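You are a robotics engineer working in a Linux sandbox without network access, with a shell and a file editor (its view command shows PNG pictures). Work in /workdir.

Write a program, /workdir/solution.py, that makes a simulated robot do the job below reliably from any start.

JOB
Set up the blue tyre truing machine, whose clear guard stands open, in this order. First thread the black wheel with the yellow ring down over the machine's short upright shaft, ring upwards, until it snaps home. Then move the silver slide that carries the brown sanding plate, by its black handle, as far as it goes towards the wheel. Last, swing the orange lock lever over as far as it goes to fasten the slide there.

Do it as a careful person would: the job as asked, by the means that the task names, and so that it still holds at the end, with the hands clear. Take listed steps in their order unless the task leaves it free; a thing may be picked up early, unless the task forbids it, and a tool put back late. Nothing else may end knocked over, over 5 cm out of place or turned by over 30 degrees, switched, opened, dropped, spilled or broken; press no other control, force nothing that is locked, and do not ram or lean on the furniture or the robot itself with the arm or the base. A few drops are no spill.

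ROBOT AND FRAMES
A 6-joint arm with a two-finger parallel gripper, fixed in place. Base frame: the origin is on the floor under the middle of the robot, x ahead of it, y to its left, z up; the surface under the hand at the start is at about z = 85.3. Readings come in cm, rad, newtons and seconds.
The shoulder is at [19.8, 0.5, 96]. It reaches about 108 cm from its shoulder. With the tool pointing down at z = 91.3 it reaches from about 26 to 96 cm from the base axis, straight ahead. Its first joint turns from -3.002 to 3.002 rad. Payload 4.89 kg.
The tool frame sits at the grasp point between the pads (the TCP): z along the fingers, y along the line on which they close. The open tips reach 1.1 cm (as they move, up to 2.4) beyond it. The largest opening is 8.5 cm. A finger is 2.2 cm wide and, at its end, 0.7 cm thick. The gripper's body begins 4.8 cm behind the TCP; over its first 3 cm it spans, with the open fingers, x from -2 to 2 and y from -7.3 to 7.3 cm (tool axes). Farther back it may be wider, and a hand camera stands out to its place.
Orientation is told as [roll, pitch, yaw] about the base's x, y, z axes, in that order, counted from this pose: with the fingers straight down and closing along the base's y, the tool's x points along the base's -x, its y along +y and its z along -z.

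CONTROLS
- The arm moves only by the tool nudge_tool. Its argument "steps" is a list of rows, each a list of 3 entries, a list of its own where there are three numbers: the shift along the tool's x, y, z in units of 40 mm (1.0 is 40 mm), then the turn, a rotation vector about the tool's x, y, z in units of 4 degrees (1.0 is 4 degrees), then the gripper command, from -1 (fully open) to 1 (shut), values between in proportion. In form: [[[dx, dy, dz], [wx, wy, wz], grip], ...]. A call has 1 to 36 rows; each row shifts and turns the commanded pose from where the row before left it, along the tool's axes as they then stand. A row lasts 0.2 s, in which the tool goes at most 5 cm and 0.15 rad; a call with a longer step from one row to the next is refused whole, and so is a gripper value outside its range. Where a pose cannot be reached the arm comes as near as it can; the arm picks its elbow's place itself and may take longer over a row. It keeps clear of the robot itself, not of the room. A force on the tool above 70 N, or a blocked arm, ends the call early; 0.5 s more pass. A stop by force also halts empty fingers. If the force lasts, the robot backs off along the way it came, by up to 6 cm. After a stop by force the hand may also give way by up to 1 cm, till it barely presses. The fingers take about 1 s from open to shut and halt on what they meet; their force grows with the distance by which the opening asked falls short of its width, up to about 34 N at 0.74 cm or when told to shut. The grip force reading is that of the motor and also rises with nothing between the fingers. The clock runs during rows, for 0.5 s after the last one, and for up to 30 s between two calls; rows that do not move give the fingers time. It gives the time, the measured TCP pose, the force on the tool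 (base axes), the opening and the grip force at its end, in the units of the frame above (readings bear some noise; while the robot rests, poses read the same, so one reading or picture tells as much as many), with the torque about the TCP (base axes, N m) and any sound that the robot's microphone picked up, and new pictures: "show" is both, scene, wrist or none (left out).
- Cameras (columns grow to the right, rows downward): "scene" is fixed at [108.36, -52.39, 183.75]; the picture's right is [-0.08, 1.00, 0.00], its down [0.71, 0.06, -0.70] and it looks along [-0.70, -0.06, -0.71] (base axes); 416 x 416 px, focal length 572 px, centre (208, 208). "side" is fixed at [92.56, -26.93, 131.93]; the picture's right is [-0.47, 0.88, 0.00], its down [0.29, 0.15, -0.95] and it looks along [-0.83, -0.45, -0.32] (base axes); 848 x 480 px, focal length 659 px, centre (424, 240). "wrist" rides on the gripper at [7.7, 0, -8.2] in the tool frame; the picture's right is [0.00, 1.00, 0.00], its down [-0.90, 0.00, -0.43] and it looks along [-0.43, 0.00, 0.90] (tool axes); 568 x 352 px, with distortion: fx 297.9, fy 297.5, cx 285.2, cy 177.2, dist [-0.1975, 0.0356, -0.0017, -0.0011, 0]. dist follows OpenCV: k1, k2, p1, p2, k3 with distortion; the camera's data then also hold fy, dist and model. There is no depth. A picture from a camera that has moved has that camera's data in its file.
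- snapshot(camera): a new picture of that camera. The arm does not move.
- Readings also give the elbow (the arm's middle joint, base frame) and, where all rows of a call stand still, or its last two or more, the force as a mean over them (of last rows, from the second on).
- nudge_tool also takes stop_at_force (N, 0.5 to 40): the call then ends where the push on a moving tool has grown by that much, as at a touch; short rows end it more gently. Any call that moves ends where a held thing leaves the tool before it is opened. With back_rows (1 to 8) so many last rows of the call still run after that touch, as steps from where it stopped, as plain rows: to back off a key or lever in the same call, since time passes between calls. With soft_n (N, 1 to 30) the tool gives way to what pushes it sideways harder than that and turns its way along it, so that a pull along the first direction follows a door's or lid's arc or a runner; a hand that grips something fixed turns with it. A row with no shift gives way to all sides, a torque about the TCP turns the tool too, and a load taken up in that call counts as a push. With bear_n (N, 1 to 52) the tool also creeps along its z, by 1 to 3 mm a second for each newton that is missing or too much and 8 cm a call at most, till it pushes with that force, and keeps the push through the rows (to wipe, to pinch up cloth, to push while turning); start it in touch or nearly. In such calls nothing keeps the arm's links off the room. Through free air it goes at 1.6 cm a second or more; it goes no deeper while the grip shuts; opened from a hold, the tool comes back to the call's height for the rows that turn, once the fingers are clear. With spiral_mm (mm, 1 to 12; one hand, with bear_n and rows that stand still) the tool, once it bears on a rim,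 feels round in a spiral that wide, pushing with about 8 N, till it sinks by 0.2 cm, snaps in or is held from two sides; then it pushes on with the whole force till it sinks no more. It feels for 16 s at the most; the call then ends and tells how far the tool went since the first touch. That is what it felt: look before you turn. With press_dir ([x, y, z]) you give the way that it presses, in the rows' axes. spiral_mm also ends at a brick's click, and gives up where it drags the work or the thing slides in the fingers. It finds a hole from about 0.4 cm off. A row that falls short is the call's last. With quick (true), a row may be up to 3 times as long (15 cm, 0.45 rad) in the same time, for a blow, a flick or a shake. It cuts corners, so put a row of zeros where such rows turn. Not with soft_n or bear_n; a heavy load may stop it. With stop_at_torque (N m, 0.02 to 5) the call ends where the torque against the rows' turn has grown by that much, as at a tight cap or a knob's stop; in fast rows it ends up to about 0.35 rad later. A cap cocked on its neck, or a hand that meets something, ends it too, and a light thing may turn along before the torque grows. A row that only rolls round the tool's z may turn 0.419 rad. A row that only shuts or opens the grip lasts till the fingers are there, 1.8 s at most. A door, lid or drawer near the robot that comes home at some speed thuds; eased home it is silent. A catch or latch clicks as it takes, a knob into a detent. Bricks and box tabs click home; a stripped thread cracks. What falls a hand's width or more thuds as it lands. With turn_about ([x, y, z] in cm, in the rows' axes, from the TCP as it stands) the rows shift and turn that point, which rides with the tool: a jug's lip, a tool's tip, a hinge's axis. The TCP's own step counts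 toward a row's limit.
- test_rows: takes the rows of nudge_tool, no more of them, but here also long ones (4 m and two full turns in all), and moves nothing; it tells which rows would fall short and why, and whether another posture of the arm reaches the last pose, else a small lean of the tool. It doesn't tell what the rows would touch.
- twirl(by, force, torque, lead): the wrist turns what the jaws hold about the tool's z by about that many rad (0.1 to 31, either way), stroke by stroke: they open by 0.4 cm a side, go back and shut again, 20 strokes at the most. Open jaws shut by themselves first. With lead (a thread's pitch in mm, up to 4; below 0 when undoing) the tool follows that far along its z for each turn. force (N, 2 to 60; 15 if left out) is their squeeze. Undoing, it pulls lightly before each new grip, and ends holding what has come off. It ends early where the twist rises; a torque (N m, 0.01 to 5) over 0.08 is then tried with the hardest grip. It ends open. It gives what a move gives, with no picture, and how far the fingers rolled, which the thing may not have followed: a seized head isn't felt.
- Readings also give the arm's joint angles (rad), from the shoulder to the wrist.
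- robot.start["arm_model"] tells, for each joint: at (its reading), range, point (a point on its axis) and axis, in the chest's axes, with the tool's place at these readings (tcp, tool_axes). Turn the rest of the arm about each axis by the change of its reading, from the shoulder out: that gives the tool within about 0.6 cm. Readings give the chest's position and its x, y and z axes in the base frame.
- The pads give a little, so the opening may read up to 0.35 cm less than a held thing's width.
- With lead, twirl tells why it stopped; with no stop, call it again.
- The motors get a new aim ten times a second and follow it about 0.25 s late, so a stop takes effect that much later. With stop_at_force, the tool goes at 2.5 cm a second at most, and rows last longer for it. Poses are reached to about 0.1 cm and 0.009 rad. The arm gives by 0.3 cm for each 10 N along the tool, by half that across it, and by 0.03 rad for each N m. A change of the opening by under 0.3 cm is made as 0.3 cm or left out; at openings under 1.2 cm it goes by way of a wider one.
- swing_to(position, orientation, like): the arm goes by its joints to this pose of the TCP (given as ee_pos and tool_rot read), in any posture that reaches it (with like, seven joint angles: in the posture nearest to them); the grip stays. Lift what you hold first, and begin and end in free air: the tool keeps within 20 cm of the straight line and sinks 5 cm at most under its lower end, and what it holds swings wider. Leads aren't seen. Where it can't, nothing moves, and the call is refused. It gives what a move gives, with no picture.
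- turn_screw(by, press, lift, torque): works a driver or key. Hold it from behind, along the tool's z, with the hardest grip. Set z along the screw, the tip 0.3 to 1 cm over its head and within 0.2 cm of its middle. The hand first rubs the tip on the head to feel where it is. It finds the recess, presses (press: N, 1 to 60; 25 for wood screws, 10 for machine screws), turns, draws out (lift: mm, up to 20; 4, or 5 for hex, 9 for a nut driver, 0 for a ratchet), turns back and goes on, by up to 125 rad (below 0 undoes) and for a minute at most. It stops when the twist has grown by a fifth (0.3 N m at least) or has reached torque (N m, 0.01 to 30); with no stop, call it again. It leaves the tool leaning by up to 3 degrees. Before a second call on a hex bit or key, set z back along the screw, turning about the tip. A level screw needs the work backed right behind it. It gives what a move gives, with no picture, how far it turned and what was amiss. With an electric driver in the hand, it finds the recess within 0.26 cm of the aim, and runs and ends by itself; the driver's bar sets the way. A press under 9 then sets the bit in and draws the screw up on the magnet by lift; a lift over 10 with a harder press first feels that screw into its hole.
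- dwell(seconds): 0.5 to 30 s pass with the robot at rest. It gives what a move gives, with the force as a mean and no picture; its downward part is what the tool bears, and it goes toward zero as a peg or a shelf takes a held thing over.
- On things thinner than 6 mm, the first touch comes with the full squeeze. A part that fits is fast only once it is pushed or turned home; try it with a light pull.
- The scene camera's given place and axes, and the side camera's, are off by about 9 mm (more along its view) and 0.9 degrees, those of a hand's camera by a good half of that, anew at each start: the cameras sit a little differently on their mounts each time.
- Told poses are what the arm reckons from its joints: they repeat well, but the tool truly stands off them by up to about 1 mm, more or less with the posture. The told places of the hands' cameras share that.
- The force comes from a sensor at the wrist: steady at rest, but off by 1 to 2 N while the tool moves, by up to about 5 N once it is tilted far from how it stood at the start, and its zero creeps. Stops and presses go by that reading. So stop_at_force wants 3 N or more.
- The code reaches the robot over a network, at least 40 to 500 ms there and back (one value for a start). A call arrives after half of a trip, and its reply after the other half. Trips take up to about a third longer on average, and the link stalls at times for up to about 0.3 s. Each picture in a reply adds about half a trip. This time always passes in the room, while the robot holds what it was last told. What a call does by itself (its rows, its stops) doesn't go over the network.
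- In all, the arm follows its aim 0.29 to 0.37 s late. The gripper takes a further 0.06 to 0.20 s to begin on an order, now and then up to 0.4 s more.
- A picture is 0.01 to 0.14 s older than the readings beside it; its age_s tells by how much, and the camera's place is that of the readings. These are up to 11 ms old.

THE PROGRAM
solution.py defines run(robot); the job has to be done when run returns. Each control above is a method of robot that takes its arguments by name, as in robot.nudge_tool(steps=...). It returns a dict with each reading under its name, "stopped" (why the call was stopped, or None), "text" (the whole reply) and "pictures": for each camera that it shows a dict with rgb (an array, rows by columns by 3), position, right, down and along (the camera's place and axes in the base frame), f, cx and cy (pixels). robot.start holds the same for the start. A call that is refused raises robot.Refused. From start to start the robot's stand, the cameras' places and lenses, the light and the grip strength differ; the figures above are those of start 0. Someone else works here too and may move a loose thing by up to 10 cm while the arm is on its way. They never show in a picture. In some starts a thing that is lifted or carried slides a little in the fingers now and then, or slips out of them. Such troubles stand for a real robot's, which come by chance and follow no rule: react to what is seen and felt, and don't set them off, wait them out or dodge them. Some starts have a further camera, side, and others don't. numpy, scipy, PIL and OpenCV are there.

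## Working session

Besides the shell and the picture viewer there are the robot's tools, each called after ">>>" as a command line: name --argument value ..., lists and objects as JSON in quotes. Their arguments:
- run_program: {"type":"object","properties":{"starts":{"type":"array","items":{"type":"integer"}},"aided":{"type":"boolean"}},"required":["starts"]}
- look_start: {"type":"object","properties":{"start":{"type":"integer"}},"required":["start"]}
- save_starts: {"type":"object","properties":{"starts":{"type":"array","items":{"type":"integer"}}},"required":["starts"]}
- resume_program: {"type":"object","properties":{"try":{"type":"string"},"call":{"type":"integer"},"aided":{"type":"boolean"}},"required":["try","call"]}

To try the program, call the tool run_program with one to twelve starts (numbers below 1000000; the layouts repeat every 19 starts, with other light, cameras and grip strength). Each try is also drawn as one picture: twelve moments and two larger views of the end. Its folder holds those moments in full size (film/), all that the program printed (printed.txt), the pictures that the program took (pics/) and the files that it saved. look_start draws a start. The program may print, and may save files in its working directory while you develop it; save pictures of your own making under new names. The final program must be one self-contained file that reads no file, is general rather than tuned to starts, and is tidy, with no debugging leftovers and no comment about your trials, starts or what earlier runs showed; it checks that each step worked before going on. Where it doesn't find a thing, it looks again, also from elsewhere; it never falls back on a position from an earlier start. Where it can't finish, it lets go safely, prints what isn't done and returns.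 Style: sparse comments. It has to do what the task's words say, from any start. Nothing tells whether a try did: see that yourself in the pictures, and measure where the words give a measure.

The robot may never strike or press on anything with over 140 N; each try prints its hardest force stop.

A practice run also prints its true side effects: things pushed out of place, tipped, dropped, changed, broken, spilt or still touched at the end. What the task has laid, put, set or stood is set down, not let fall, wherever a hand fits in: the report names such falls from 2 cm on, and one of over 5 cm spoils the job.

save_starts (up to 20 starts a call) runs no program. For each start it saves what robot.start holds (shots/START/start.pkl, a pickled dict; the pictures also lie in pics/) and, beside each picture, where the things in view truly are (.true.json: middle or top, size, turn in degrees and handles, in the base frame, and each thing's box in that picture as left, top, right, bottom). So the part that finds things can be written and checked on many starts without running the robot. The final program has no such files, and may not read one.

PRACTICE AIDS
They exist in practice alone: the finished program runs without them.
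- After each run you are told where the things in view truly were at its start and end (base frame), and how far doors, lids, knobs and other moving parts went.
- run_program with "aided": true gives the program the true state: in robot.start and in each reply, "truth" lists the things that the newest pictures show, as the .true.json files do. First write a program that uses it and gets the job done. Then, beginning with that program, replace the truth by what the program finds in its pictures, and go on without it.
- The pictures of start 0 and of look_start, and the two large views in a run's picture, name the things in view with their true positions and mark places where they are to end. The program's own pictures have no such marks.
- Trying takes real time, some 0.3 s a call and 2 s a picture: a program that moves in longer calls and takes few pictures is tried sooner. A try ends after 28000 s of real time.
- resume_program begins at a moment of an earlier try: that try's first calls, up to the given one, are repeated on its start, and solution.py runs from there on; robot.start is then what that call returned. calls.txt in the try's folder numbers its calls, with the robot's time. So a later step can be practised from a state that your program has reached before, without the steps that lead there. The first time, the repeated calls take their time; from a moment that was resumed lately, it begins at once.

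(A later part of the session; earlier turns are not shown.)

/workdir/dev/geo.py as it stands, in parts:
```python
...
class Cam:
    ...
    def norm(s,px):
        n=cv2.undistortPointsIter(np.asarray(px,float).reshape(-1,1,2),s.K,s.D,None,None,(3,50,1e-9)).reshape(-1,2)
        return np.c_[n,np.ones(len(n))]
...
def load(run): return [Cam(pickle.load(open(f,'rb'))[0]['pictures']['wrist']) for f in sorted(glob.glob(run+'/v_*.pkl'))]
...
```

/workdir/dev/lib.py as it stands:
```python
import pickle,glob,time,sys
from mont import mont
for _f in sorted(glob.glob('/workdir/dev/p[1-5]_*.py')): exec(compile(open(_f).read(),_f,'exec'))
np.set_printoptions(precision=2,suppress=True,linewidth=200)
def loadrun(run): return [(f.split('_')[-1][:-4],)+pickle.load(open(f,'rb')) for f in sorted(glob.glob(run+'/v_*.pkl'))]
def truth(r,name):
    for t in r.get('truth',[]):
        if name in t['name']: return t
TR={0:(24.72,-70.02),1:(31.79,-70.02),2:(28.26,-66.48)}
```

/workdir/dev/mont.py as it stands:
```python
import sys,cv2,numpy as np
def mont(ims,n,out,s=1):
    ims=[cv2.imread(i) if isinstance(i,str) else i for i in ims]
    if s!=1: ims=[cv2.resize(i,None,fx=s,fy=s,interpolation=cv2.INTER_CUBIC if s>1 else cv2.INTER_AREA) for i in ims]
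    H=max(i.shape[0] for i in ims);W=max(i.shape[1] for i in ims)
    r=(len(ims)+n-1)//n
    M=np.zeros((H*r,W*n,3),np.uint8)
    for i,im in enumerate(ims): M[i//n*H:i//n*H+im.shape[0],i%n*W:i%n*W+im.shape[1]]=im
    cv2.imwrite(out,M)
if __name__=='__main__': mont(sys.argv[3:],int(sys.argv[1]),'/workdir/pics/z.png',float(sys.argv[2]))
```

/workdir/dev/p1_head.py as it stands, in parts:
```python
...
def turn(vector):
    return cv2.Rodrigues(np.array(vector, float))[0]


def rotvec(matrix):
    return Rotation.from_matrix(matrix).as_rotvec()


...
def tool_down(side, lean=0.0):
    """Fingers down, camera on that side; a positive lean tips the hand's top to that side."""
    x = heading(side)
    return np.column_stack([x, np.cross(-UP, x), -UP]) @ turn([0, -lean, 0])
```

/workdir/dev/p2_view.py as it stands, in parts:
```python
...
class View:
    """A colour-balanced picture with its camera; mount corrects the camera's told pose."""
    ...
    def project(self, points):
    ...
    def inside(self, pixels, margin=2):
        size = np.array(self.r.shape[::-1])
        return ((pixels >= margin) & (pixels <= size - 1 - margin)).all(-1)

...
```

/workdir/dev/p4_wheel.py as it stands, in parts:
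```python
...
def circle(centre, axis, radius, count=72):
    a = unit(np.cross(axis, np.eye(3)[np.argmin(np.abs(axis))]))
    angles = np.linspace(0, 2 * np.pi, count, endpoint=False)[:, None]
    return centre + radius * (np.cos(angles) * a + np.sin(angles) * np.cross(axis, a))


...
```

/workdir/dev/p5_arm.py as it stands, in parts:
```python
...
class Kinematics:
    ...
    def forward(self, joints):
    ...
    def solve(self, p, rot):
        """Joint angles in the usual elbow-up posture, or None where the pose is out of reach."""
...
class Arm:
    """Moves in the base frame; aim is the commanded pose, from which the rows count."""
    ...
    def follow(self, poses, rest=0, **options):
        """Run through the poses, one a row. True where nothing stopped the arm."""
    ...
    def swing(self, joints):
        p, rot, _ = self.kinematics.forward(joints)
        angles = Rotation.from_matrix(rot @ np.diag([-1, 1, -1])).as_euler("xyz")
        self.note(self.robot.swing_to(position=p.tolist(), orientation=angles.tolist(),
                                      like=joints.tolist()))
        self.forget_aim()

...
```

View /workdir/pics/z.png

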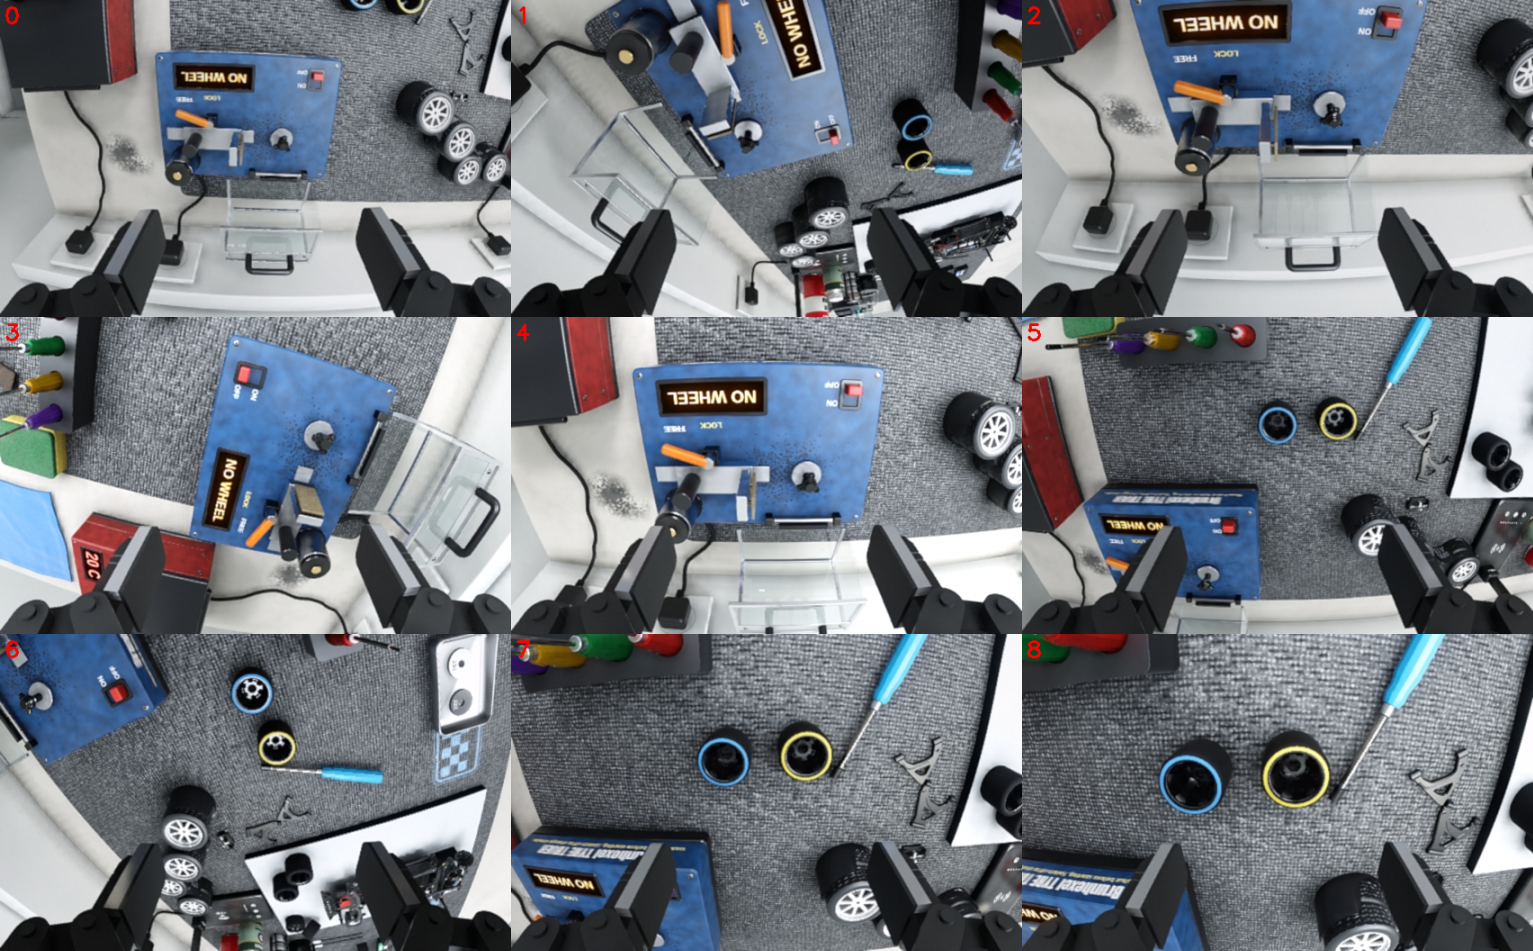

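View /workdir/runs/007_start17/film.png

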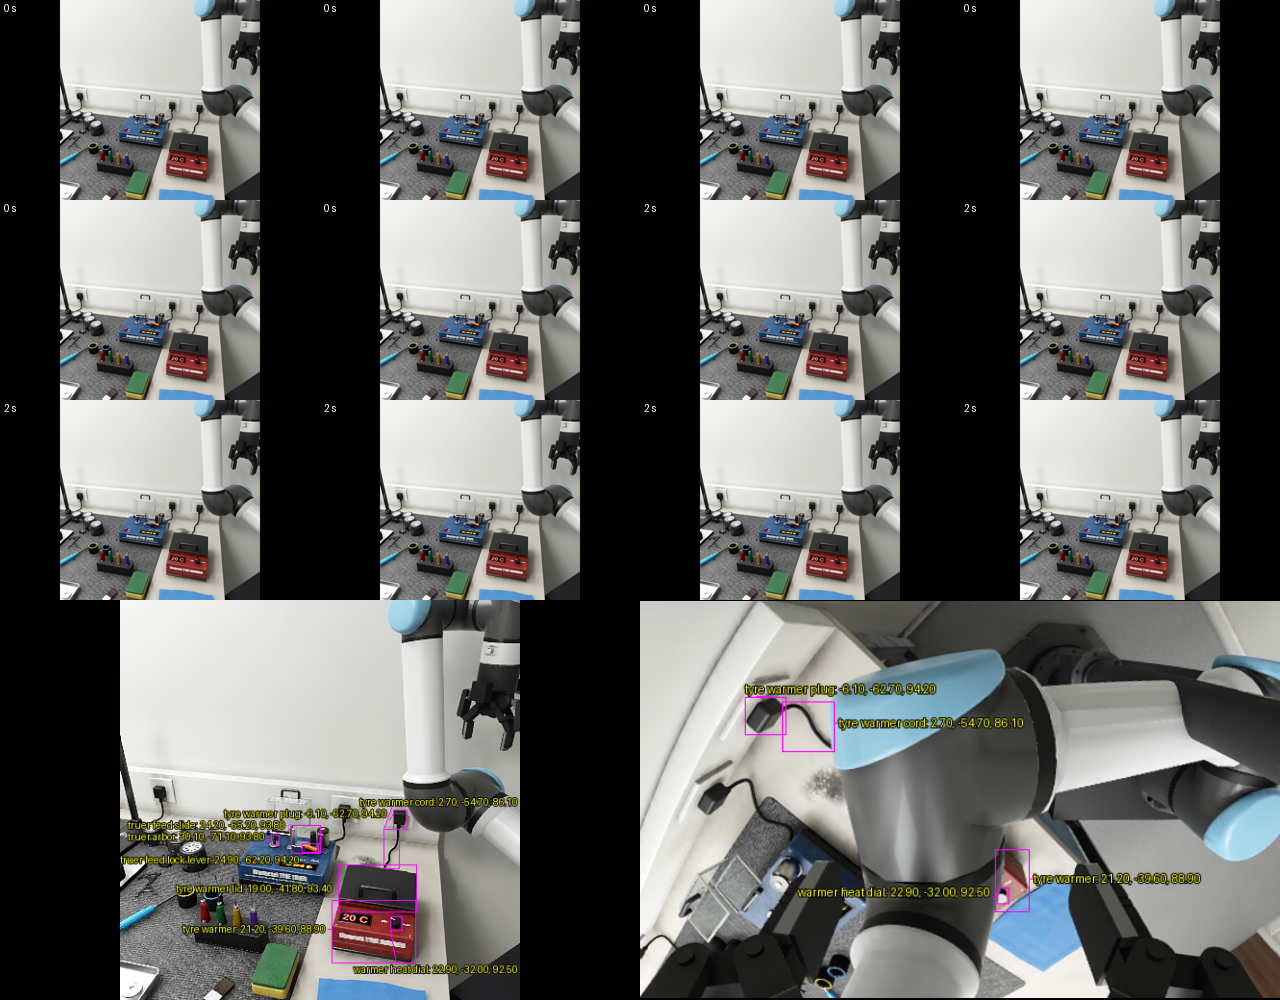

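```bash
cd /workdir/dev; cat > k3.py <<'E'
from lib import *
for s in range(39):
    d=pickle.load(open(f'../shots/{s}/start.pkl','rb'))
    print(s,d['ee_pos'],d['tool_rot'],d['joint angles'],d['elbow'],list(d['pictures']))
d=pickle.load(open(f'../shots/17/start.pkl','rb'))
print(d['arm_model']); print(d['text'])
E
python3 k3.py
```

```text
0 [21.54, -54.99, 115.28] [0.0, 0.0, 0.0] [-1.532, 0.15, 0.0, 1.384, 1.534, 1.571, -1.532] [6.92, -6.29, 138.01] ['scene', 'wrist', 'side']
1 [25.39, -53.09, 112.97] [-0.002, 0.0, 0.0] [-1.461, 0.134, 0.0, 1.463, 1.599, 1.571, -1.461] [7.3, -5.61, 138.09] ['scene', 'wrist', 'side']
2 [15.23, -44.93, 123.57] [-0.002, 0.0, 0.0] [-1.665, -0.099, 0.0, 1.426, 1.328, 1.571, -1.665] [7.11, 4.11, 138.3] ['scene', 'wrist', 'side']
3 [21.11, -39.84, 114.34] [-0.002, 0.003, 0.002] [-1.525, -0.208, 0.0, 1.754, 1.55, 1.574, -1.529] [6.29, 8.8, 137.6] ['scene', 'wrist', 'side']
4 [23.54, -37.13, 116.47] [0.0, 0.0, 0.0] [-1.463, -0.244, 0.0, 1.726, 1.484, 1.571, -1.463] [5.59, 10.33, 137.19] ['scene', 'wrist', 'side']
5 [-2.14, -55.98, 115.6] [0.0, 0.0, 0.0] [-1.955, 0.136, 0.0, 1.391, 1.529, 1.571, -1.955] [4.5, -5.59, 138.1] ['scene', 'wrist', 'side']
6 [11.41, -44.95, 120.6] [0.0, -0.002, 0.0] [-1.752, -0.127, 0.0, 1.527, 1.4, 1.569, -1.752] [7.7, 5.21, 138.19] ['scene', 'wrist', 'side']
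7 [16.56, -48.29, 113.47] [-0.002, 0.002, 0.0] [-1.628, -0.038, 0.0, 1.63, 1.595, 1.573, -1.63] [6.78, 1.58, 138.5] ['scene', 'wrist', 'side']
8 [24.7, -46.74, 116.5] [-0.002, -0.002, 0.0] [-1.461, -0.016, 0.0, 1.531, 1.518, 1.569, -1.461] [6.58, 0.7, 138.51] ['scene', 'wrist', 'side']
9 [54.05, -26.17, 117.87] [-0.003, -0.002, 0.0] [-0.745, 0.093, 0.0, 1.382, 1.478, 1.573, -0.747] [9.4, -2.19, 138.3] ['scene', 'wrist', 'side']
10 [32.24, -45.87, 118.28] [-0.002, 0.0, 0.0] [-1.307, 0.049, 0.0, 1.419, 1.47, 1.571, -1.309] [7.2, -1.78, 138.41] ['scene', 'wrist', 'side']
11 [13.47, -52.27, 117.29] [-0.002, 0.0, 0.002] [-1.686, 0.045, 0.0, 1.449, 1.496, 1.569, -1.688] [6.5, -2.01, 138.51] ['scene', 'wrist', 'side']
12 [10.02, -55.16, 113.21] [-0.001, 0.0, 0.0] [-1.744, 0.105, 0.0, 1.489, 1.593, 1.571, -1.744] [5.89, -4.51, 138.29] ['scene', 'wrist', 'side']
13 [3.15, -47.68, 116.12] [0.0, 0.002, 0.0] [-1.915, -0.079, 0.0, 1.599, 1.522, 1.573, -1.913] [7.78, 2.89, 138.38] ['scene', 'wrist', 'side']
14 [48.55, -27.04, 122.71] [0.0, 0.0, 0.0] [-0.836, 0.007, 0.0, 1.346, 1.354, 1.571, -0.834] [6.71, 0.2, 138.5] ['scene', 'wrist', 'side']
15 [49.21, -31.77, 116.23] [0.0, 0.002, 0.0] [-0.887, 0.066, 0.0, 1.452, 1.518, 1.571, -0.887] [8.28, -1.7, 138.39] ['scene', 'wrist', 'side']
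16 [23.91, -50.68, 118.01] [0.0, 0.0, 0.0] [-1.484, 0.072, 0.0, 1.401, 1.473, 1.571, -1.484] [7.0, -2.99, 138.4] ['scene', 'wrist', 'side']
17 [-4.45, -38.55, 123.85] [-0.002, 0.0, 0.0] [1.648, -1.246, 0.0, 1.059, -0.188, 1.571, 1.648] [8.41, -40.19, 109.5] ['scene', 'wrist', 'side']
18 [49.99, -25.19, 114.44] [0.0, 0.0, 0.0] [-0.787, -0.007, 0.0, 1.574, 1.567, 1.571, -0.789] [6.32, 0.7, 138.5] ['scene', 'wrist', 'side']
19 [32.51, -36.31, 114.77] [0.0, 0.0, 0.0] [-1.243, -0.148, 0.0, 1.695, 1.548, 1.571, -1.243] [4.59, 6.2, 138.0] ['scene', 'wrist', 'side']
20 [32.38, -45.15, 116.71] [0.0, 0.0, 0.0] [-1.302, 0.033, 0.0, 1.475, 1.508, 1.571, -1.3] [7.09, -1.22, 138.51] ['scene', 'wrist', 'side']
21 [12.88, -52.08, 118.6] [0.0, 0.0, 0.0] [-1.698, 0.044, 0.0, 1.417, 1.461, 1.571, -1.698] [6.5, -1.9, 138.5] ['scene', 'wrist', 'side']
22 [-5.44, -38.46, 123.76] [0.002, -0.002, 0.0] [1.621, -1.248, 0.0, 1.054, -0.192, 1.573, 1.621] [7.3, -40.3, 109.49] ['scene', 'wrist', 'side']
23 [46.33, -31.5, 118.91] [0.002, 0.002, 0.0] [-0.929, 0.012, 0.0, 1.442, 1.452, 1.571, -0.929] [6.91, -0.01, 138.5] ['scene', 'wrist', 'side']
24 [-3.73, -55.85, 117.47] [0.0, -0.004, 0.0] [-1.983, 0.143, 0.0, 1.333, 1.477, 1.569, -1.983] [4.2, -5.9, 138.11] ['scene', 'wrist', 'side']
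25 [7.52, -49.19, 123.45] [0.0, 0.0, 0.0] [-1.817, -0.017, 0.0, 1.353, 1.335, 1.571, -1.817] [6.89, 0.59, 138.48] ['scene', 'wrist', 'side']
26 [-2.42, -47.37, 121.66] [0.0, 0.002, -0.002] [-2.028, -0.054, 0.0, 1.433, 1.381, 1.573, -2.026] [7.61, 1.69, 138.41] ['scene', 'wrist', 'side']
27 [22.86, -43.62, 122.77] [0.0, 0.0, 0.002] [-1.492, -0.08, 0.0, 1.431, 1.349, 1.571, -1.494] [6.38, 3.5, 138.38] ['scene', 'wrist', 'side']
28 [-3.08, -54.59, 119.8] [-0.002, 0.002, -0.002] [-1.979, 0.115, 0.0, 1.307, 1.424, 1.571, -1.979] [4.72, -4.8, 138.19] ['scene', 'wrist', 'side']
29 [46.68, -31.02, 118.72] [0.0, 0.0, 0.0] [-0.916, 0.01, 0.0, 1.447, 1.457, 1.571, -0.916] [6.78, 0.09, 138.5] ['scene', 'wrist', 'side']
30 [17.89, -48.4, 115.46] [-0.002, 0.0, 0.0] [-1.602, -0.028, 0.0, 1.569, 1.543, 1.571, -1.602] [6.71, 1.2, 138.51] ['scene', 'wrist', 'side']
31 [35.98, -25.47, 117.88] [-0.002, -0.002, 0.002] [-1.052, -0.283, 0.0, 1.719, 1.438, 1.571, -1.052] [0.72, 10.69, 136.79] ['scene', 'wrist', 'side']
32 [45.96, -20.74, 113.0] [-0.002, 0.0, 0.002] [-0.78, -0.148, 0.0, 1.74, 1.595, 1.573, -0.782] [2.1, 4.89, 138.01] ['scene', 'wrist', 'side']
33 [-3.43, -53.15, 119.9] [-0.001, 0.0, -0.002] [-1.997, 0.082, 0.0, 1.342, 1.424, 1.571, -1.997] [5.2, -3.51, 138.4] ['scene', 'wrist', 'side']
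34 [20.08, -46.48, 116.69] [0.0, 0.0, 0.0] [-1.557, -0.058, 0.0, 1.566, 1.508, 1.571, -1.557] [6.72, 2.48, 138.4] ['scene', 'wrist', 'side']
35 [64.58, 5.66, 106.7] [0.001, 0.0, 0.002] [-0.134, 0.206, 0.0, 1.536, 1.742, 1.569, -0.136] [14.7, -0.51, 137.61] ['scene', 'wrist', 'side']
36 [10.45, -50.79, 117.16] [0.0, 0.0, 0.0] [-1.749, 0.003, 0.0, 1.496, 1.497, 1.573, -1.749] [6.71, -0.2, 138.5] ['scene', 'wrist', 'side']
37 [29.79, -34.47, 113.94] [0.0, 0.0, 0.0] [-1.292, -0.225, 0.0, 1.778, 1.552, 1.571, -1.292] [4.1, 9.3, 137.4] ['scene', 'wrist', 'side']
38 [-4.65, -38.63, 123.86] [-0.003, 0.0, 0.004] [1.644, -1.244, 0.0, 1.056, -0.194, 1.571, 1.641] [8.21, -40.18, 109.6] ['scene', 'wrist', 'side']
{'at': [1.64742, -1.24651, 0.0, 1.05889, -0.18867, 1.57149, 1.64672], 'range': [[-2.96706, 2.96706], [-1.65806, 1.95477], [0.0, 0.0], [0.03491, 2.86234], [-1.15192, 4.76475], [-2.96706, 2.96706], [-3.05433, 3.05433]], 'point': [[6.0, 0.0, 0.0], [-7.76, -1.06, 0.0], [-7.76, -1.06, 0.0], [8.39, -40.22, 13.54], [8.95, -47.51, 52.05], [-3.71, -48.48, 52.05], [-4.47, -38.52, 42.04]], 'axis': [[0.0, 0.0, 1.0], [-0.9971, -0.0766, 0.0], [0.0, 0.0, 0.0], [-0.9971, -0.0766, 0.0], [0.9971, 0.0766, 0.0], [0.0766, -0.9971, 0.0011], [0.0008, -0.001, -1.0]], 'slides': [False, False, False, False, False, False, False], 'tcp': [-4.46, -38.54, 27.84], 'tool_axes': [[-1.0, -0.0007, -0.0008], [-0.0007, 1.0, -0.001], [0.0008, -0.001, -1.0]]}
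time_s: 0.0
ee_pos: [-4.45, -38.55, 123.85]
tool_rot: [-0.002, 0.0, 0.0]
contact_force: [0.0, 0.0, 0.0]
torque: [0.0, 0.0, 0.0]
gripper_width: 8.52
gripper_force: 0.0
joint angles: [1.648, -1.246, 0.0, 1.059, -0.188, 1.571, 1.648]
elbow: [8.41, -40.19, 109.5]
chest position: [0.0, -0.01, 96.01]
chest axes: [[1.0, 0.0, 0.0], [0.0, 1.0, 0.0], [0.0, 0.0, 1.0]]
```

```bash
cd /workdir/dev; cat > k4.py <<'E'
from lib import *
ims=[]
for s in (17,22,38,35,5,24):
    d=pickle.load(open(f'../shots/{s}/start.pkl','rb'))
    a=d['pictures']['scene']['rgb'][:,:,::-1]; b=d['pictures']['wrist']['rgb'][:,:,::-1]; c=d['pictures']['side']['rgb'][:,:,::-1]
    H=352
    r=lambda x: cv2.resize(x,(int(x.shape[1]*H/x.shape[0]),H))
    ims.append(np.hstack([r(a),r(b),r(c)]))
    print(s,d['pictures']['scene']['position'],d['pictures']['side']['position'])
cv2.imwrite('../pics/z.png',np.vstack(ims[:4]))
E
python3 k4.py
```

```text
17 [ 66.28   9.61 148.9 ] [103.11 -68.07 135.6 ]
22 [ 71.79  36.68 166.29] [ 99.07 -23.22 123.88]
38 [ 67.61 -18.08 168.12] [ 92.02 -86.75 138.9 ]
35 [107.86 -68.83 168.27] [128.87  -1.92 131.76]
5 [118.13 -37.1  170.85] [ 68.86  -1.7  138.64]
24 [ 47.81 -99.05 172.46] [131.5  -98.26 130.44]
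```

View /workdir/pics/z.png

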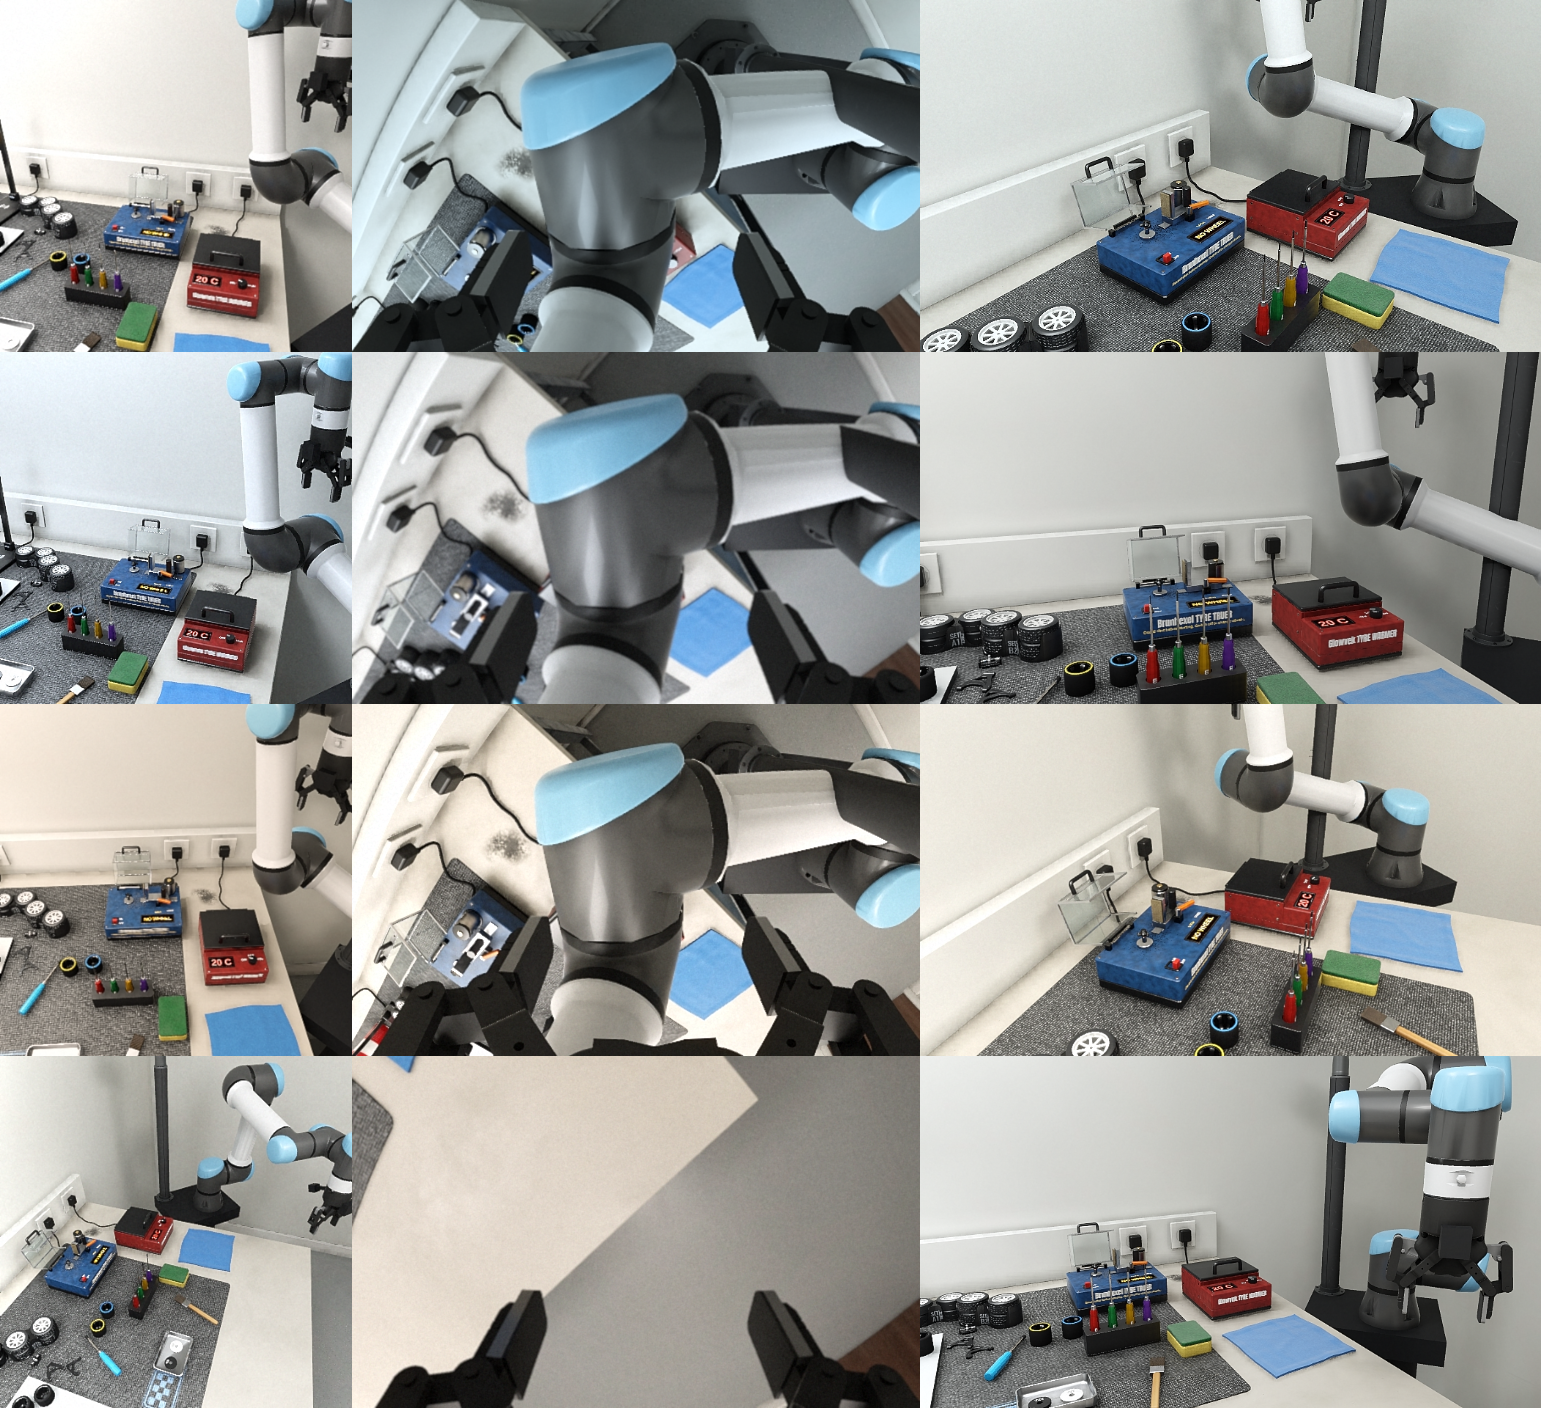

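```bash
cd /workdir/dev; cat > u1.py <<'E'
def run(robot):
    np.set_printoptions(precision=2,suppress=True,linewidth=200)
    arm=Arm(robot); K=arm.kinematics
    def sw(q,tag):
        try:
            arm.swing(np.array(q,float)); print(tag,'ok',arm.joints,arm.p,arm.stopped,arm.reply['time_s']); return True
        except robot.Refused as e:
            print(tag,'refused',e); return False
    def nud(q):
        b=arm.joints.copy(); n=int(np.abs(q-b).max()/0.06)+1
        arm.follow([K.forward(b+s*(q-b))[:2] for s in np.linspace(0,1,n+1)[1:]],rest=1)
        print('nudge',q,arm.joints,arm.p,arm.stopped,arm.force)
    q=arm.joints.copy()
    nud(q+np.array([0.7,0,0,0,0,0,0]))
    q=arm.joints.copy()
    up=np.array([q[0],0.05,0,0.6,0.65,np.pi/2,q[6]])
    sw(q+0.5*(up-q),'half')
    sw(up,'up')
    if abs(arm.joints[1]-0.05)<0.1:
        for a in (1.6,0.8,0,-0.8):
            up[0]=a; up[6]=a; sw(up,'turn')
E
cat p1_head.py p2_view.py p3_coarse.py p4_wheel.py p5_arm.py u1.py > ../solution.py
```

```text
(no output)
```

>>> run_program --starts '[17]'

```text
start 17: the program ran to its end; ended at 3 s after 3 calls; force stops 0; side effects: truer feed was not taken as far as it goes; truer lock was not taken as far as it goes; picture: runs/008_start17/film.png
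truly, at the start (base frame, cm): truer arbor middle [30.1, -71.1, 93.8], turned to 0.0 degrees (shut 0.0, open 360.0); truer feed slide middle [24.2, -65.2, 93.8], slid to 0.0 (shut 0.0, open 2.6); truer feed lock lever middle [24.9, -62.2, 94.2], turned to 0.0 degrees (shut 0.0, open 70.0); tyre warmer plug middle [-6.1, -62.7, 94.2], turned 135.0 degrees; tyre warmer lid middle [19.0, -41.8, 93.4], turned to -0.0 degrees (shut 0.0, open 105.0); tyre warmer cord middle [2.7, -54.7, 86.1]; warmer heat dial middle [22.9, -32.0, 92.5], turned to 0.0 degrees (shut 0.0, open 140.0); tyre warmer middle [21.2, -39.6, 88.9], turned 135.0 degrees
truly, at the end (base frame, cm): truer arbor middle [30.1, -71.1, 93.8], turned to 0.0 degrees (shut 0.0, open 360.0); truer feed slide middle [24.2, -65.2, 93.8], slid to 0.0 (shut 0.0, open 2.6); truer feed lock lever middle [24.9, -62.2, 94.2], turned to 0.0 degrees (shut 0.0, open 70.0); tyre warmer lid middle [19.0, -41.8, 93.4], turned to -0.0 degrees (shut 0.0, open 105.0); warmer heat dial middle [22.9, -32.0, 92.5], turned to 0.0 degrees (shut 0.0, open 140.0); tyre warmer middle [21.2, -39.6, 88.9], turned 135.0 degrees; sprung abrasive plate middle [26.7, -67.7, 95.8], slid to -0.0 (shut 0.0, open 0.3); hex driver middle [46.0, -48.2, 93.8], turned 135.0 degrees; sponge middle [46.0, -38.9, 86.9]; microfibre cloth middle [38.2, -20.2, 85.3], its own corners [[52.5, -19.0, 85.3], [37.6, -6.2, 85.3], [24.6, -21.2, 85.6], [39.5, -34.0, 85.3]], 100% lying open
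truly, parts that move: truer arbor turns from 0 (shut) to 360 (open) degrees: 0 at the start, 0 to 0 on the way, 0 at the end; truer feed slide slides from 0 (shut) to 26 (open) mm: 0 at the start, 0 to 0 on the way, 0 at the end; truer feed lock lever turns from 0 (shut) to 70 (open) degrees: 0 at the start, 0 to 0 on the way, 0 at the end; tyre warmer lid turns from 0 (shut) to 105 (open) degrees: -0 at the start, -0 to -0 on the way, -0 at the end; warmer heat dial turns from 0 (shut) to 140 (open) degrees: 0 at the start, 0 to 0 on the way, 0 at the end; sprung abrasive plate slides from 0 (shut) to 3 (open) mm: -0 at the start, -0 to -0 on the way, -0 at the end
nudge [ 2.35 -1.25  0.    1.06 -0.19  1.57  1.65] [ 2.35 -1.25  0.    1.06 -0.19  1.57  1.64] [ 22.75 -36.17 123.86] None [ 0.   0.1 -0.1]
half refused it found no way there; nothing moved
up refused it found no way there; nothing moved
```

```bash
cd /workdir/dev; cat > u1.py <<'E'
def run(robot):
    np.set_printoptions(precision=2,suppress=True,linewidth=200)
    arm=Arm(robot); K=arm.kinematics
    def sw(q,tag):
        try:
            arm.swing(np.array(q,float)); print(tag,'ok',arm.joints,arm.p,arm.stopped,arm.reply['time_s']); return True
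        except robot.Refused as e:
            print(tag,'refused',K.forward(np.array(q))[0]); return False
    def nud(q):
        b=arm.joints.copy(); n=int(np.abs(q-b).max()/0.06)+1
        arm.follow([K.forward(b+s*(q-b))[:2] for s in np.linspace(0,1,n+1)[1:]],rest=1)
        print('nudge',q,arm.joints,arm.p,arm.stopped,arm.force)
    q=arm.joints.copy()
    nud(q+np.array([0.7,0,0,0,0,0,0]))
    q=arm.joints.copy()
    sw(q+np.array([0.1,0,0,0,0,0,0]),'tiny')
    d=np.array([30,-55,120])-arm.p
    print(robot.test_rows(steps=[[(arm.rot.T@d/4).tolist(),[0,0,0],-1]])['text'])
    d=np.array([55,-70,100])-arm.p
    print(robot.test_rows(steps=[[(arm.rot.T@d/4).tolist(),[0,0,0],-1]])['text'])
    q=arm.joints.copy()
    up=np.array([q[0],0.05,0,0.6,0.65,np.pi/2,q[6]])
    for s in np.arange(0.1,1.01,0.1): 
        if not sw(q+s*(up-q),'s%.1f'%s): break
    for p in ([30,-45,125],[40,-20,130],[20,-30,140]):
        g=K.solve(np.array(p,float),tool_down(np.pi))
        if sw(g,'direct'): break
E
cat p1_head.py p2_view.py p3_coarse.py p4_wheel.py p5_arm.py u1.py > ../solution.py
```

```text
(no output)
```

>>> run_program --starts '[17]' --aided true

```text
start 17: the program ran to its end; ended at 8 s after 11 calls; force stops 0; side effects: truer feed was not taken as far as it goes; truer lock was not taken as far as it goes; picture: runs/009_start17/film.png
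truly, at the start (base frame, cm): truer arbor middle [30.1, -71.1, 93.8], turned to 0.0 degrees (shut 0.0, open 360.0); truer feed slide middle [24.2, -65.2, 93.8], slid to 0.0 (shut 0.0, open 2.6); truer feed lock lever middle [24.9, -62.2, 94.2], turned to 0.0 degrees (shut 0.0, open 70.0); tyre warmer plug middle [-6.1, -62.7, 94.2], turned 135.0 degrees; tyre warmer lid middle [19.0, -41.8, 93.4], turned to -0.0 degrees (shut 0.0, open 105.0); tyre warmer cord middle [2.7, -54.7, 86.1]; warmer heat dial middle [22.9, -32.0, 92.5], turned to 0.0 degrees (shut 0.0, open 140.0); tyre warmer middle [21.2, -39.6, 88.9], turned 135.0 degrees
truly, at the end (base frame, cm): truer arbor middle [30.1, -71.1, 93.8], turned to 0.0 degrees (shut 0.0, open 360.0); truer feed slide middle [24.2, -65.2, 93.8], slid to 0.0 (shut 0.0, open 2.6); truer feed lock lever middle [24.9, -62.2, 94.2], turned to 0.0 degrees (shut 0.0, open 70.0)
truly, parts that move: truer arbor turns from 0 (shut) to 360 (open) degrees: 0 at the start, 0 to 0 on the way, 0 at the end; truer feed slide slides from 0 (shut) to 26 (open) mm: 0 at the start, 0 to 0 on the way, 0 at the end; truer feed lock lever turns from 0 (shut) to 70 (open) degrees: 0 at the start, 0 to 0 on the way, 0 at the end; tyre warmer lid turns from 0 (shut) to 105 (open) degrees: -0 at the start, -0 to -0 on the way, -0 at the end; warmer heat dial turns from 0 (shut) to 140 (open) degrees: 0 at the start, 0 to 0 on the way, 0 at the end; sprung abrasive plate slides from 0 (shut) to 3 (open) mm: -0 at the start, -0 to -0 on the way, -0 at the end
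nudge [ 2.35 -1.25  0.    1.06 -0.19  1.57  1.65] [ 2.35 -1.25  0.    1.06 -0.19  1.57  1.64] [ 22.75 -36.17 123.86] None [ 0.   0.1 -0.1]
tiny ok [ 2.44 -1.25  0.    1.06 -0.19  1.57  1.64] [ 26.34 -34.31 123.84] None 4.3
would fall short: row 1 (row 1: joint 3 at its end (1 is at the shoulder); short by 2.9 cm and 0.0 rad; another posture of the arm reaches the last pose)
would fall short: row 1 (row 1: joint 3 at its end (1 is at the shoulder); short by 25.7 cm and 0.0 rad; another posture of the arm reaches the last pose)
s0.1 ok [ 2.44 -1.11  0.    1.01 -0.1   1.57  1.64] [ 22.14 -30.91 129.52] None 5.4
s0.2 ok [ 2.44 -0.99  0.    0.96 -0.02  1.57  1.64] [ 17.56 -27.11 134.46] None 6.4
s0.3 ok [ 2.44 -0.85  0.    0.92  0.06  1.57  1.64] [ 12.42 -22.83 138.78] None 7.5
s0.4 refused [  7.03 -18.28 142.31]
direct refused [ 30. -45. 125.]
direct refused [ 40. -20. 130.]
direct refused [ 20. -30. 140.]
```

```bash
cd /workdir/dev; cat > u1.py <<'E'
def run(robot):
    np.set_printoptions(precision=2,suppress=True,linewidth=200)
    arm=Arm(robot); K=arm.kinematics
    def nud(q):
        b=arm.joints.copy(); n=int(np.abs(q-b).max()/0.06)+1
        arm.follow([K.forward(b+s*(q-b))[:2] for s in np.linspace(0,1,n+1)[1:]],rest=1)
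        print('nudge',q,arm.joints,arm.p,arm.stopped,arm.force)
    def test(tag,*qs):
        rows=[];p0,R0=arm.aim,arm.aim_rot;b=arm.joints.copy()
        for q,n in qs:
            for s in np.linspace(0,1,n+1)[1:]:
                p,R,_=K.forward(b+s*(q-b))
                rows.append([(R0.T@(p-p0)/4).tolist(),(np.degrees(rotvec(R0.T@R))/4).tolist(),-1]);p0,R0=p,R
            b=q
        print(tag,robot.test_rows(steps=rows)['text'][:330])
    q=arm.joints.copy()
    for q1 in (1.65,2.0,2.45,2.9):
      for q7 in (-1.5,1.6):
        a=q.copy();a[0]=q1;a[6]=q7
        up=np.array([q1,0.05,0,0.6,0.65,np.pi/2,q7])
        test(f'{q1} {q7}',(a,10),(up,20))
E
cat p1_head.py p2_view.py p3_coarse.py p4_wheel.py p5_arm.py u1.py > ../solution.py
cat > k5.py <<'E'
from lib import *
ims=[]
for s in (35,9,14,15,18,23,29,31,32,0,1,2):
    d=pickle.load(open(f'../shots/{s}/start.pkl','rb'))
    for c in ('scene','side'):
        v=View(d['pictures'][c]); im=d['pictures'][c]['rgb'][:,:,::-1].copy()
        px=v.project(np.array([[-7,-16.5,z] for z in range(80,200,10)],float))
        if v.inside(px).sum()<6: continue
        for z,p in zip(range(80,200,10),px): cv2.circle(im,tuple(int(x) for x in p),2,(0,0,255),-1); cv2.putText(im,str(z),(int(p[0])+12,int(p[1])),0,0.4,(0,0,255))
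        x=int(np.clip(px[3,0]-200,0,im.shape[1]-416)); ims.append(im[:416,x:x+416])
mont(ims[:8],4,'../pics/z.png',1.0)
E
python3 k5.py
```

```text
(no output)
```

>>> run_program --starts '[17]' --aided true

```text
start 17: the program ran to its end; ended at 1 s after 8 calls; force stops 0; side effects: truer feed was not taken as far as it goes; truer lock was not taken as far as it goes; picture: runs/010_start17/film.png
truly, at the start (base frame, cm): truer arbor middle [30.1, -71.1, 93.8], turned to 0.0 degrees (shut 0.0, open 360.0); truer feed slide middle [24.2, -65.2, 93.8], slid to 0.0 (shut 0.0, open 2.6); truer feed lock lever middle [24.9, -62.2, 94.2], turned to 0.0 degrees (shut 0.0, open 70.0); tyre warmer plug middle [-6.1, -62.7, 94.2], turned 135.0 degrees; tyre warmer lid middle [19.0, -41.8, 93.4], turned to -0.0 degrees (shut 0.0, open 105.0); tyre warmer cord middle [2.7, -54.7, 86.1]; warmer heat dial middle [22.9, -32.0, 92.5], turned to 0.0 degrees (shut 0.0, open 140.0); tyre warmer middle [21.2, -39.6, 88.9], turned 135.0 degrees
truly, at the end (base frame, cm): truer arbor middle [30.1, -71.1, 93.8], turned to 0.0 degrees (shut 0.0, open 360.0); truer feed slide middle [24.2, -65.2, 93.8], slid to 0.0 (shut 0.0, open 2.6); truer feed lock lever middle [24.9, -62.2, 94.2], turned to 0.0 degrees (shut 0.0, open 70.0); tyre warmer plug middle [-6.1, -62.7, 94.2], turned 135.0 degrees; tyre warmer lid middle [19.0, -41.8, 93.4], turned to -0.0 degrees (shut 0.0, open 105.0); tyre warmer cord middle [2.7, -54.7, 86.1]; warmer heat dial middle [22.9, -32.0, 92.5], turned to 0.0 degrees (shut 0.0, open 140.0); tyre warmer middle [21.2, -39.6, 88.9], turned 135.0 degrees
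truly, parts that move: truer arbor turns from 0 (shut) to 360 (open) degrees: 0 at the start, 0 to 0 on the way, 0 at the end; truer feed slide slides from 0 (shut) to 26 (open) mm: 0 at the start, 0 to 0 on the way, 0 at the end; truer feed lock lever turns from 0 (shut) to 70 (open) degrees: 0 at the start, 0 to 0 on the way, 0 at the end; tyre warmer lid turns from 0 (shut) to 105 (open) degrees: -0 at the start, -0 to -0 on the way, -0 at the end; warmer heat dial turns from 0 (shut) to 140 (open) degrees: 0 at the start, 0 to 0 on the way, 0 at the end
1.65 -1.5 would fall short: row 13, 14, 15, 16, 17, 18, 19, 20, 21, 22, 23, 24, 25, 26, 27, 28, 29, 30 (row 13: the arm would meet the robot's body; short by 1.1 cm and 0.0 rad; another posture of the arm reaches the last pose)
1.65 1.6 would fall short: row 13, 14, 15, 16, 17, 18, 19, 20, 21, 22, 23, 24, 25, 26, 27, 28, 29, 30 (row 13: the arm would meet the robot's body; short by 1.1 cm and 0.0 rad; another posture of the arm reaches the last pose)
2.0 -1.5 would fall short: row 16, 17, 18, 19, 20, 21, 22, 23, 24, 25, 26, 27, 28, 29, 30 (row 16: the arm would meet the robot's body; short by 4.0 cm and 0.0 rad; another posture of the arm reaches the last pose)
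2.0 1.6 would fall short: row 16, 17, 18, 19, 20, 21, 22, 23, 24, 25, 26, 27, 28, 29, 30 (row 16: the arm would meet the robot's body; short by 4.0 cm and 0.0 rad; another posture of the arm reaches the last pose)
2.45 -1.5 would fall short: row 18, 19, 20, 21, 22, 23, 24, 25, 26, 27, 28, 29, 30 (row 18: the arm would meet the robot's body; short by 2.1 cm and 0.0 rad; another posture of the arm reaches the last pose)
2.45 1.6 would fall short: row 18, 19, 20, 21, 22, 23, 24, 25, 26, 27, 28, 29, 30 (row 18: the arm would meet the robot's body; short by 0.5 cm and 0.0 rad; no clear posture reaches the last pose from here; it does with the tool turned by [-0.192, 0.175, 0.0] rad about the base axes)
2.9 -1.5 would fall short: row 21, 22, 23, 24, 25, 26, 27, 28, 29, 30 (row 21: the arm would meet the robot's body; short by 3.5 cm and 0.0 rad; another posture of the arm reaches the last pose)
2.9 1.6 would fall short: row 21, 22, 23, 24, 25, 26, 27, 28, 29, 30 (row 21: the arm would meet the robot's body; short by 4.1 cm and 0.0 rad; another posture of the arm reaches the last pose)
```

View /workdir/pics/z.png

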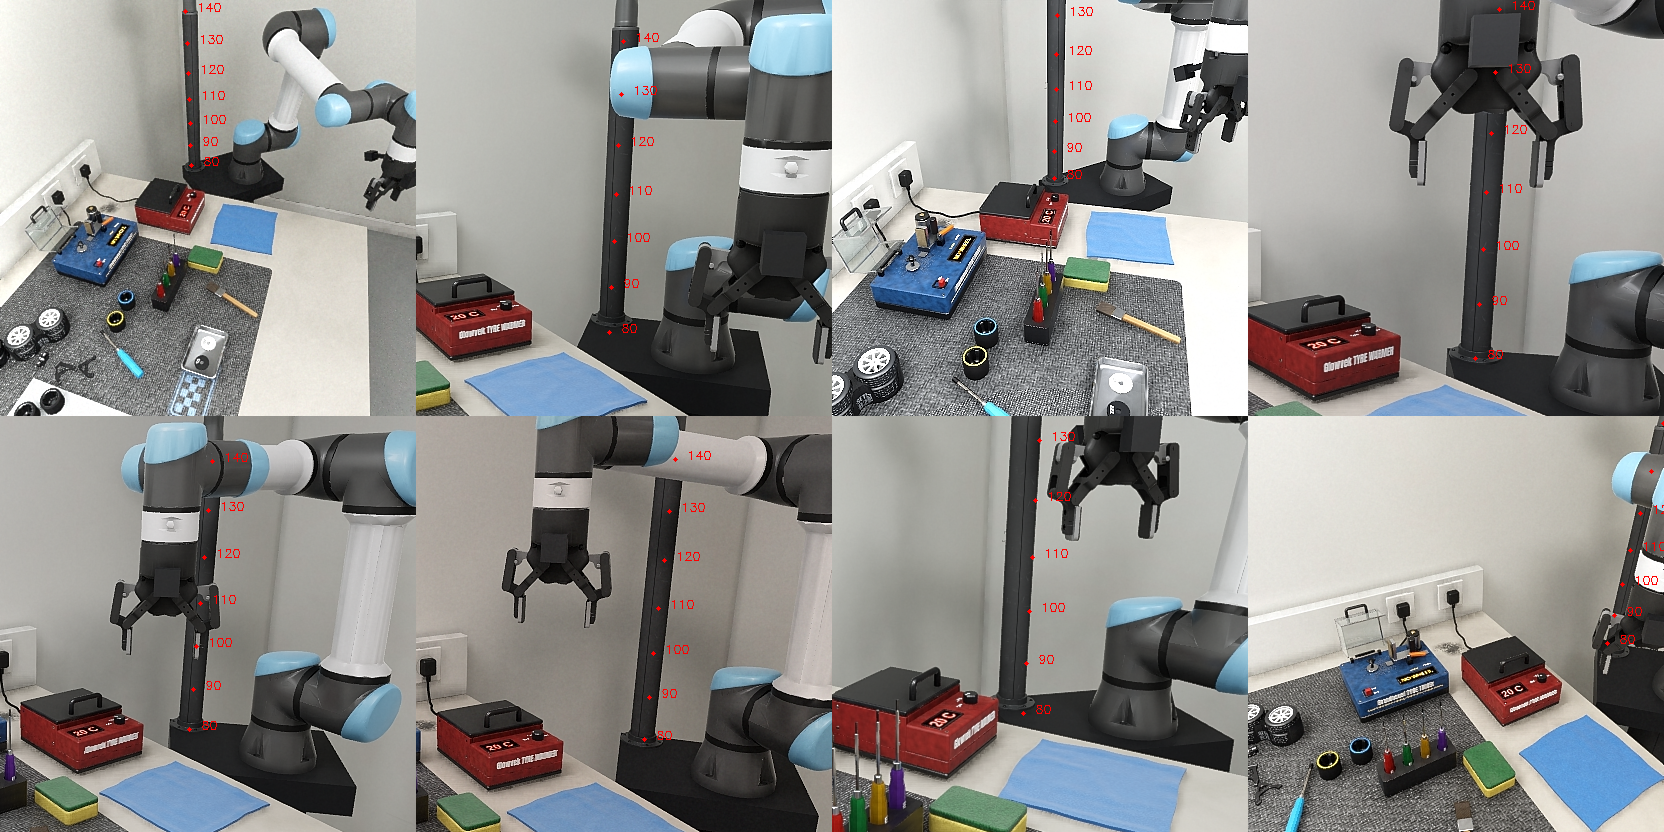

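```bash
cd /workdir/dev; cat > k6.py <<'E'
from lib import *
d=pickle.load(open(f'../shots/17/start.pkl','rb'));K=Kinematics(d);q=np.array(d['joint angles'])
def pts(joints):
    rot, shift, points = np.eye(3), np.zeros(3), []
    for point, axis, angle in zip(K.points, K.axes, joints - K.zero):
        points.append(rot @ point + shift)
        step = turn(axis * angle)
        shift, rot = shift + rot @ (point - step @ point), rot @ step
    return np.array(points+[rot@K.tcp+shift])
if __name__=='__main__':
  for q1,s0 in ((1.65,.1),(2.0,.25),(2.45,.35),(2.9,.5)):
    a=q.copy();a[0]=q1;up=np.array([q1,0.05,0,0.6,0.65,np.pi/2,1.6])
    for s in (s0,s0+.05):
        P=pts(a+s*(up-a));print(q1,round(s,2),P[3:].round(0).tolist(),np.linalg.norm(P[3:,:2]-[-7,-16.5],axis=1))
E
python3 k6.py; python3 - <<'E'
import pickle,numpy as np,sys,cv2
sys.path.insert(0,'/workdir/dev')
from lib import *
ims=[]
for s in range(39):
    d=pickle.load(open(f'/workdir/shots/{s}/start.pkl','rb'))
    for c in ('scene','side'):
        v=View(d['pictures'][c]);zs=np.arange(80,220,5.);ok=v.inside(v.project(np.array([[-7,-16.5,z] for z in zs])))
        if ok.any() and zs[ok].max()>=145: print(s,c,zs[ok].max())
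E
```

```text
1.65 0.1 [[8.0, -38.0, 115.0], [9.0, -42.0, 154.0], [-4.0, -43.0, 154.0], [-5.0, -33.0, 144.0], [-5.0, -33.0, 129.0]] [26.51 30.06 26.83 16.85 16.87]
1.65 0.15 [[8.0, -37.0, 117.0], [8.0, -39.0, 156.0], [-4.0, -40.0, 156.0], [-5.0, -30.0, 146.0], [-5.0, -30.0, 132.0]] [25.41 27.48 23.91 13.93 13.95]
2.0 0.25 [[19.0, -31.0, 122.0], [19.0, -30.0, 161.0], [8.0, -36.0, 161.0], [3.0, -26.0, 151.0], [3.0, -27.0, 137.0]] [30.22 29.52 24.   14.42 14.44]
2.0 0.3 [[19.0, -30.0, 124.0], [18.0, -27.0, 163.0], [6.0, -33.0, 163.0], [2.0, -23.0, 153.0], [2.0, -23.0, 139.0]] [28.84 26.92 20.72 11.35 11.36]
2.45 0.35 [[29.0, -20.0, 126.0], [26.0, -17.0, 165.0], [18.0, -27.0, 165.0], [10.0, -21.0, 155.0], [10.0, -21.0, 141.0]] [36.02 32.68 26.71 17.37 17.38]
2.45 0.4 [[27.0, -19.0, 128.0], [23.0, -15.0, 167.0], [15.0, -25.0, 167.0], [7.0, -18.0, 157.0], [7.0, -18.0, 142.0]] [34.39 29.92 23.26 14.2  14.21]
2.9 0.5 [[29.0, -6.0, 131.0], [20.0, -4.0, 169.0], [17.0, -17.0, 169.0], [8.0, -14.0, 159.0], [8.0, -14.0, 145.0]] [37.45 29.95 24.29 14.77 14.78]
2.9 0.55 [[27.0, -6.0, 133.0], [17.0, -3.0, 170.0], [13.0, -16.0, 170.0], [4.0, -13.0, 160.0], [4.0, -13.0, 146.0]] [35.45 26.97 20.51 11.27 11.28]
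10 side 150.0
18 side 145.0
23 side 145.0
24 side 145.0
33 side 145.0
35 side 145.0
```

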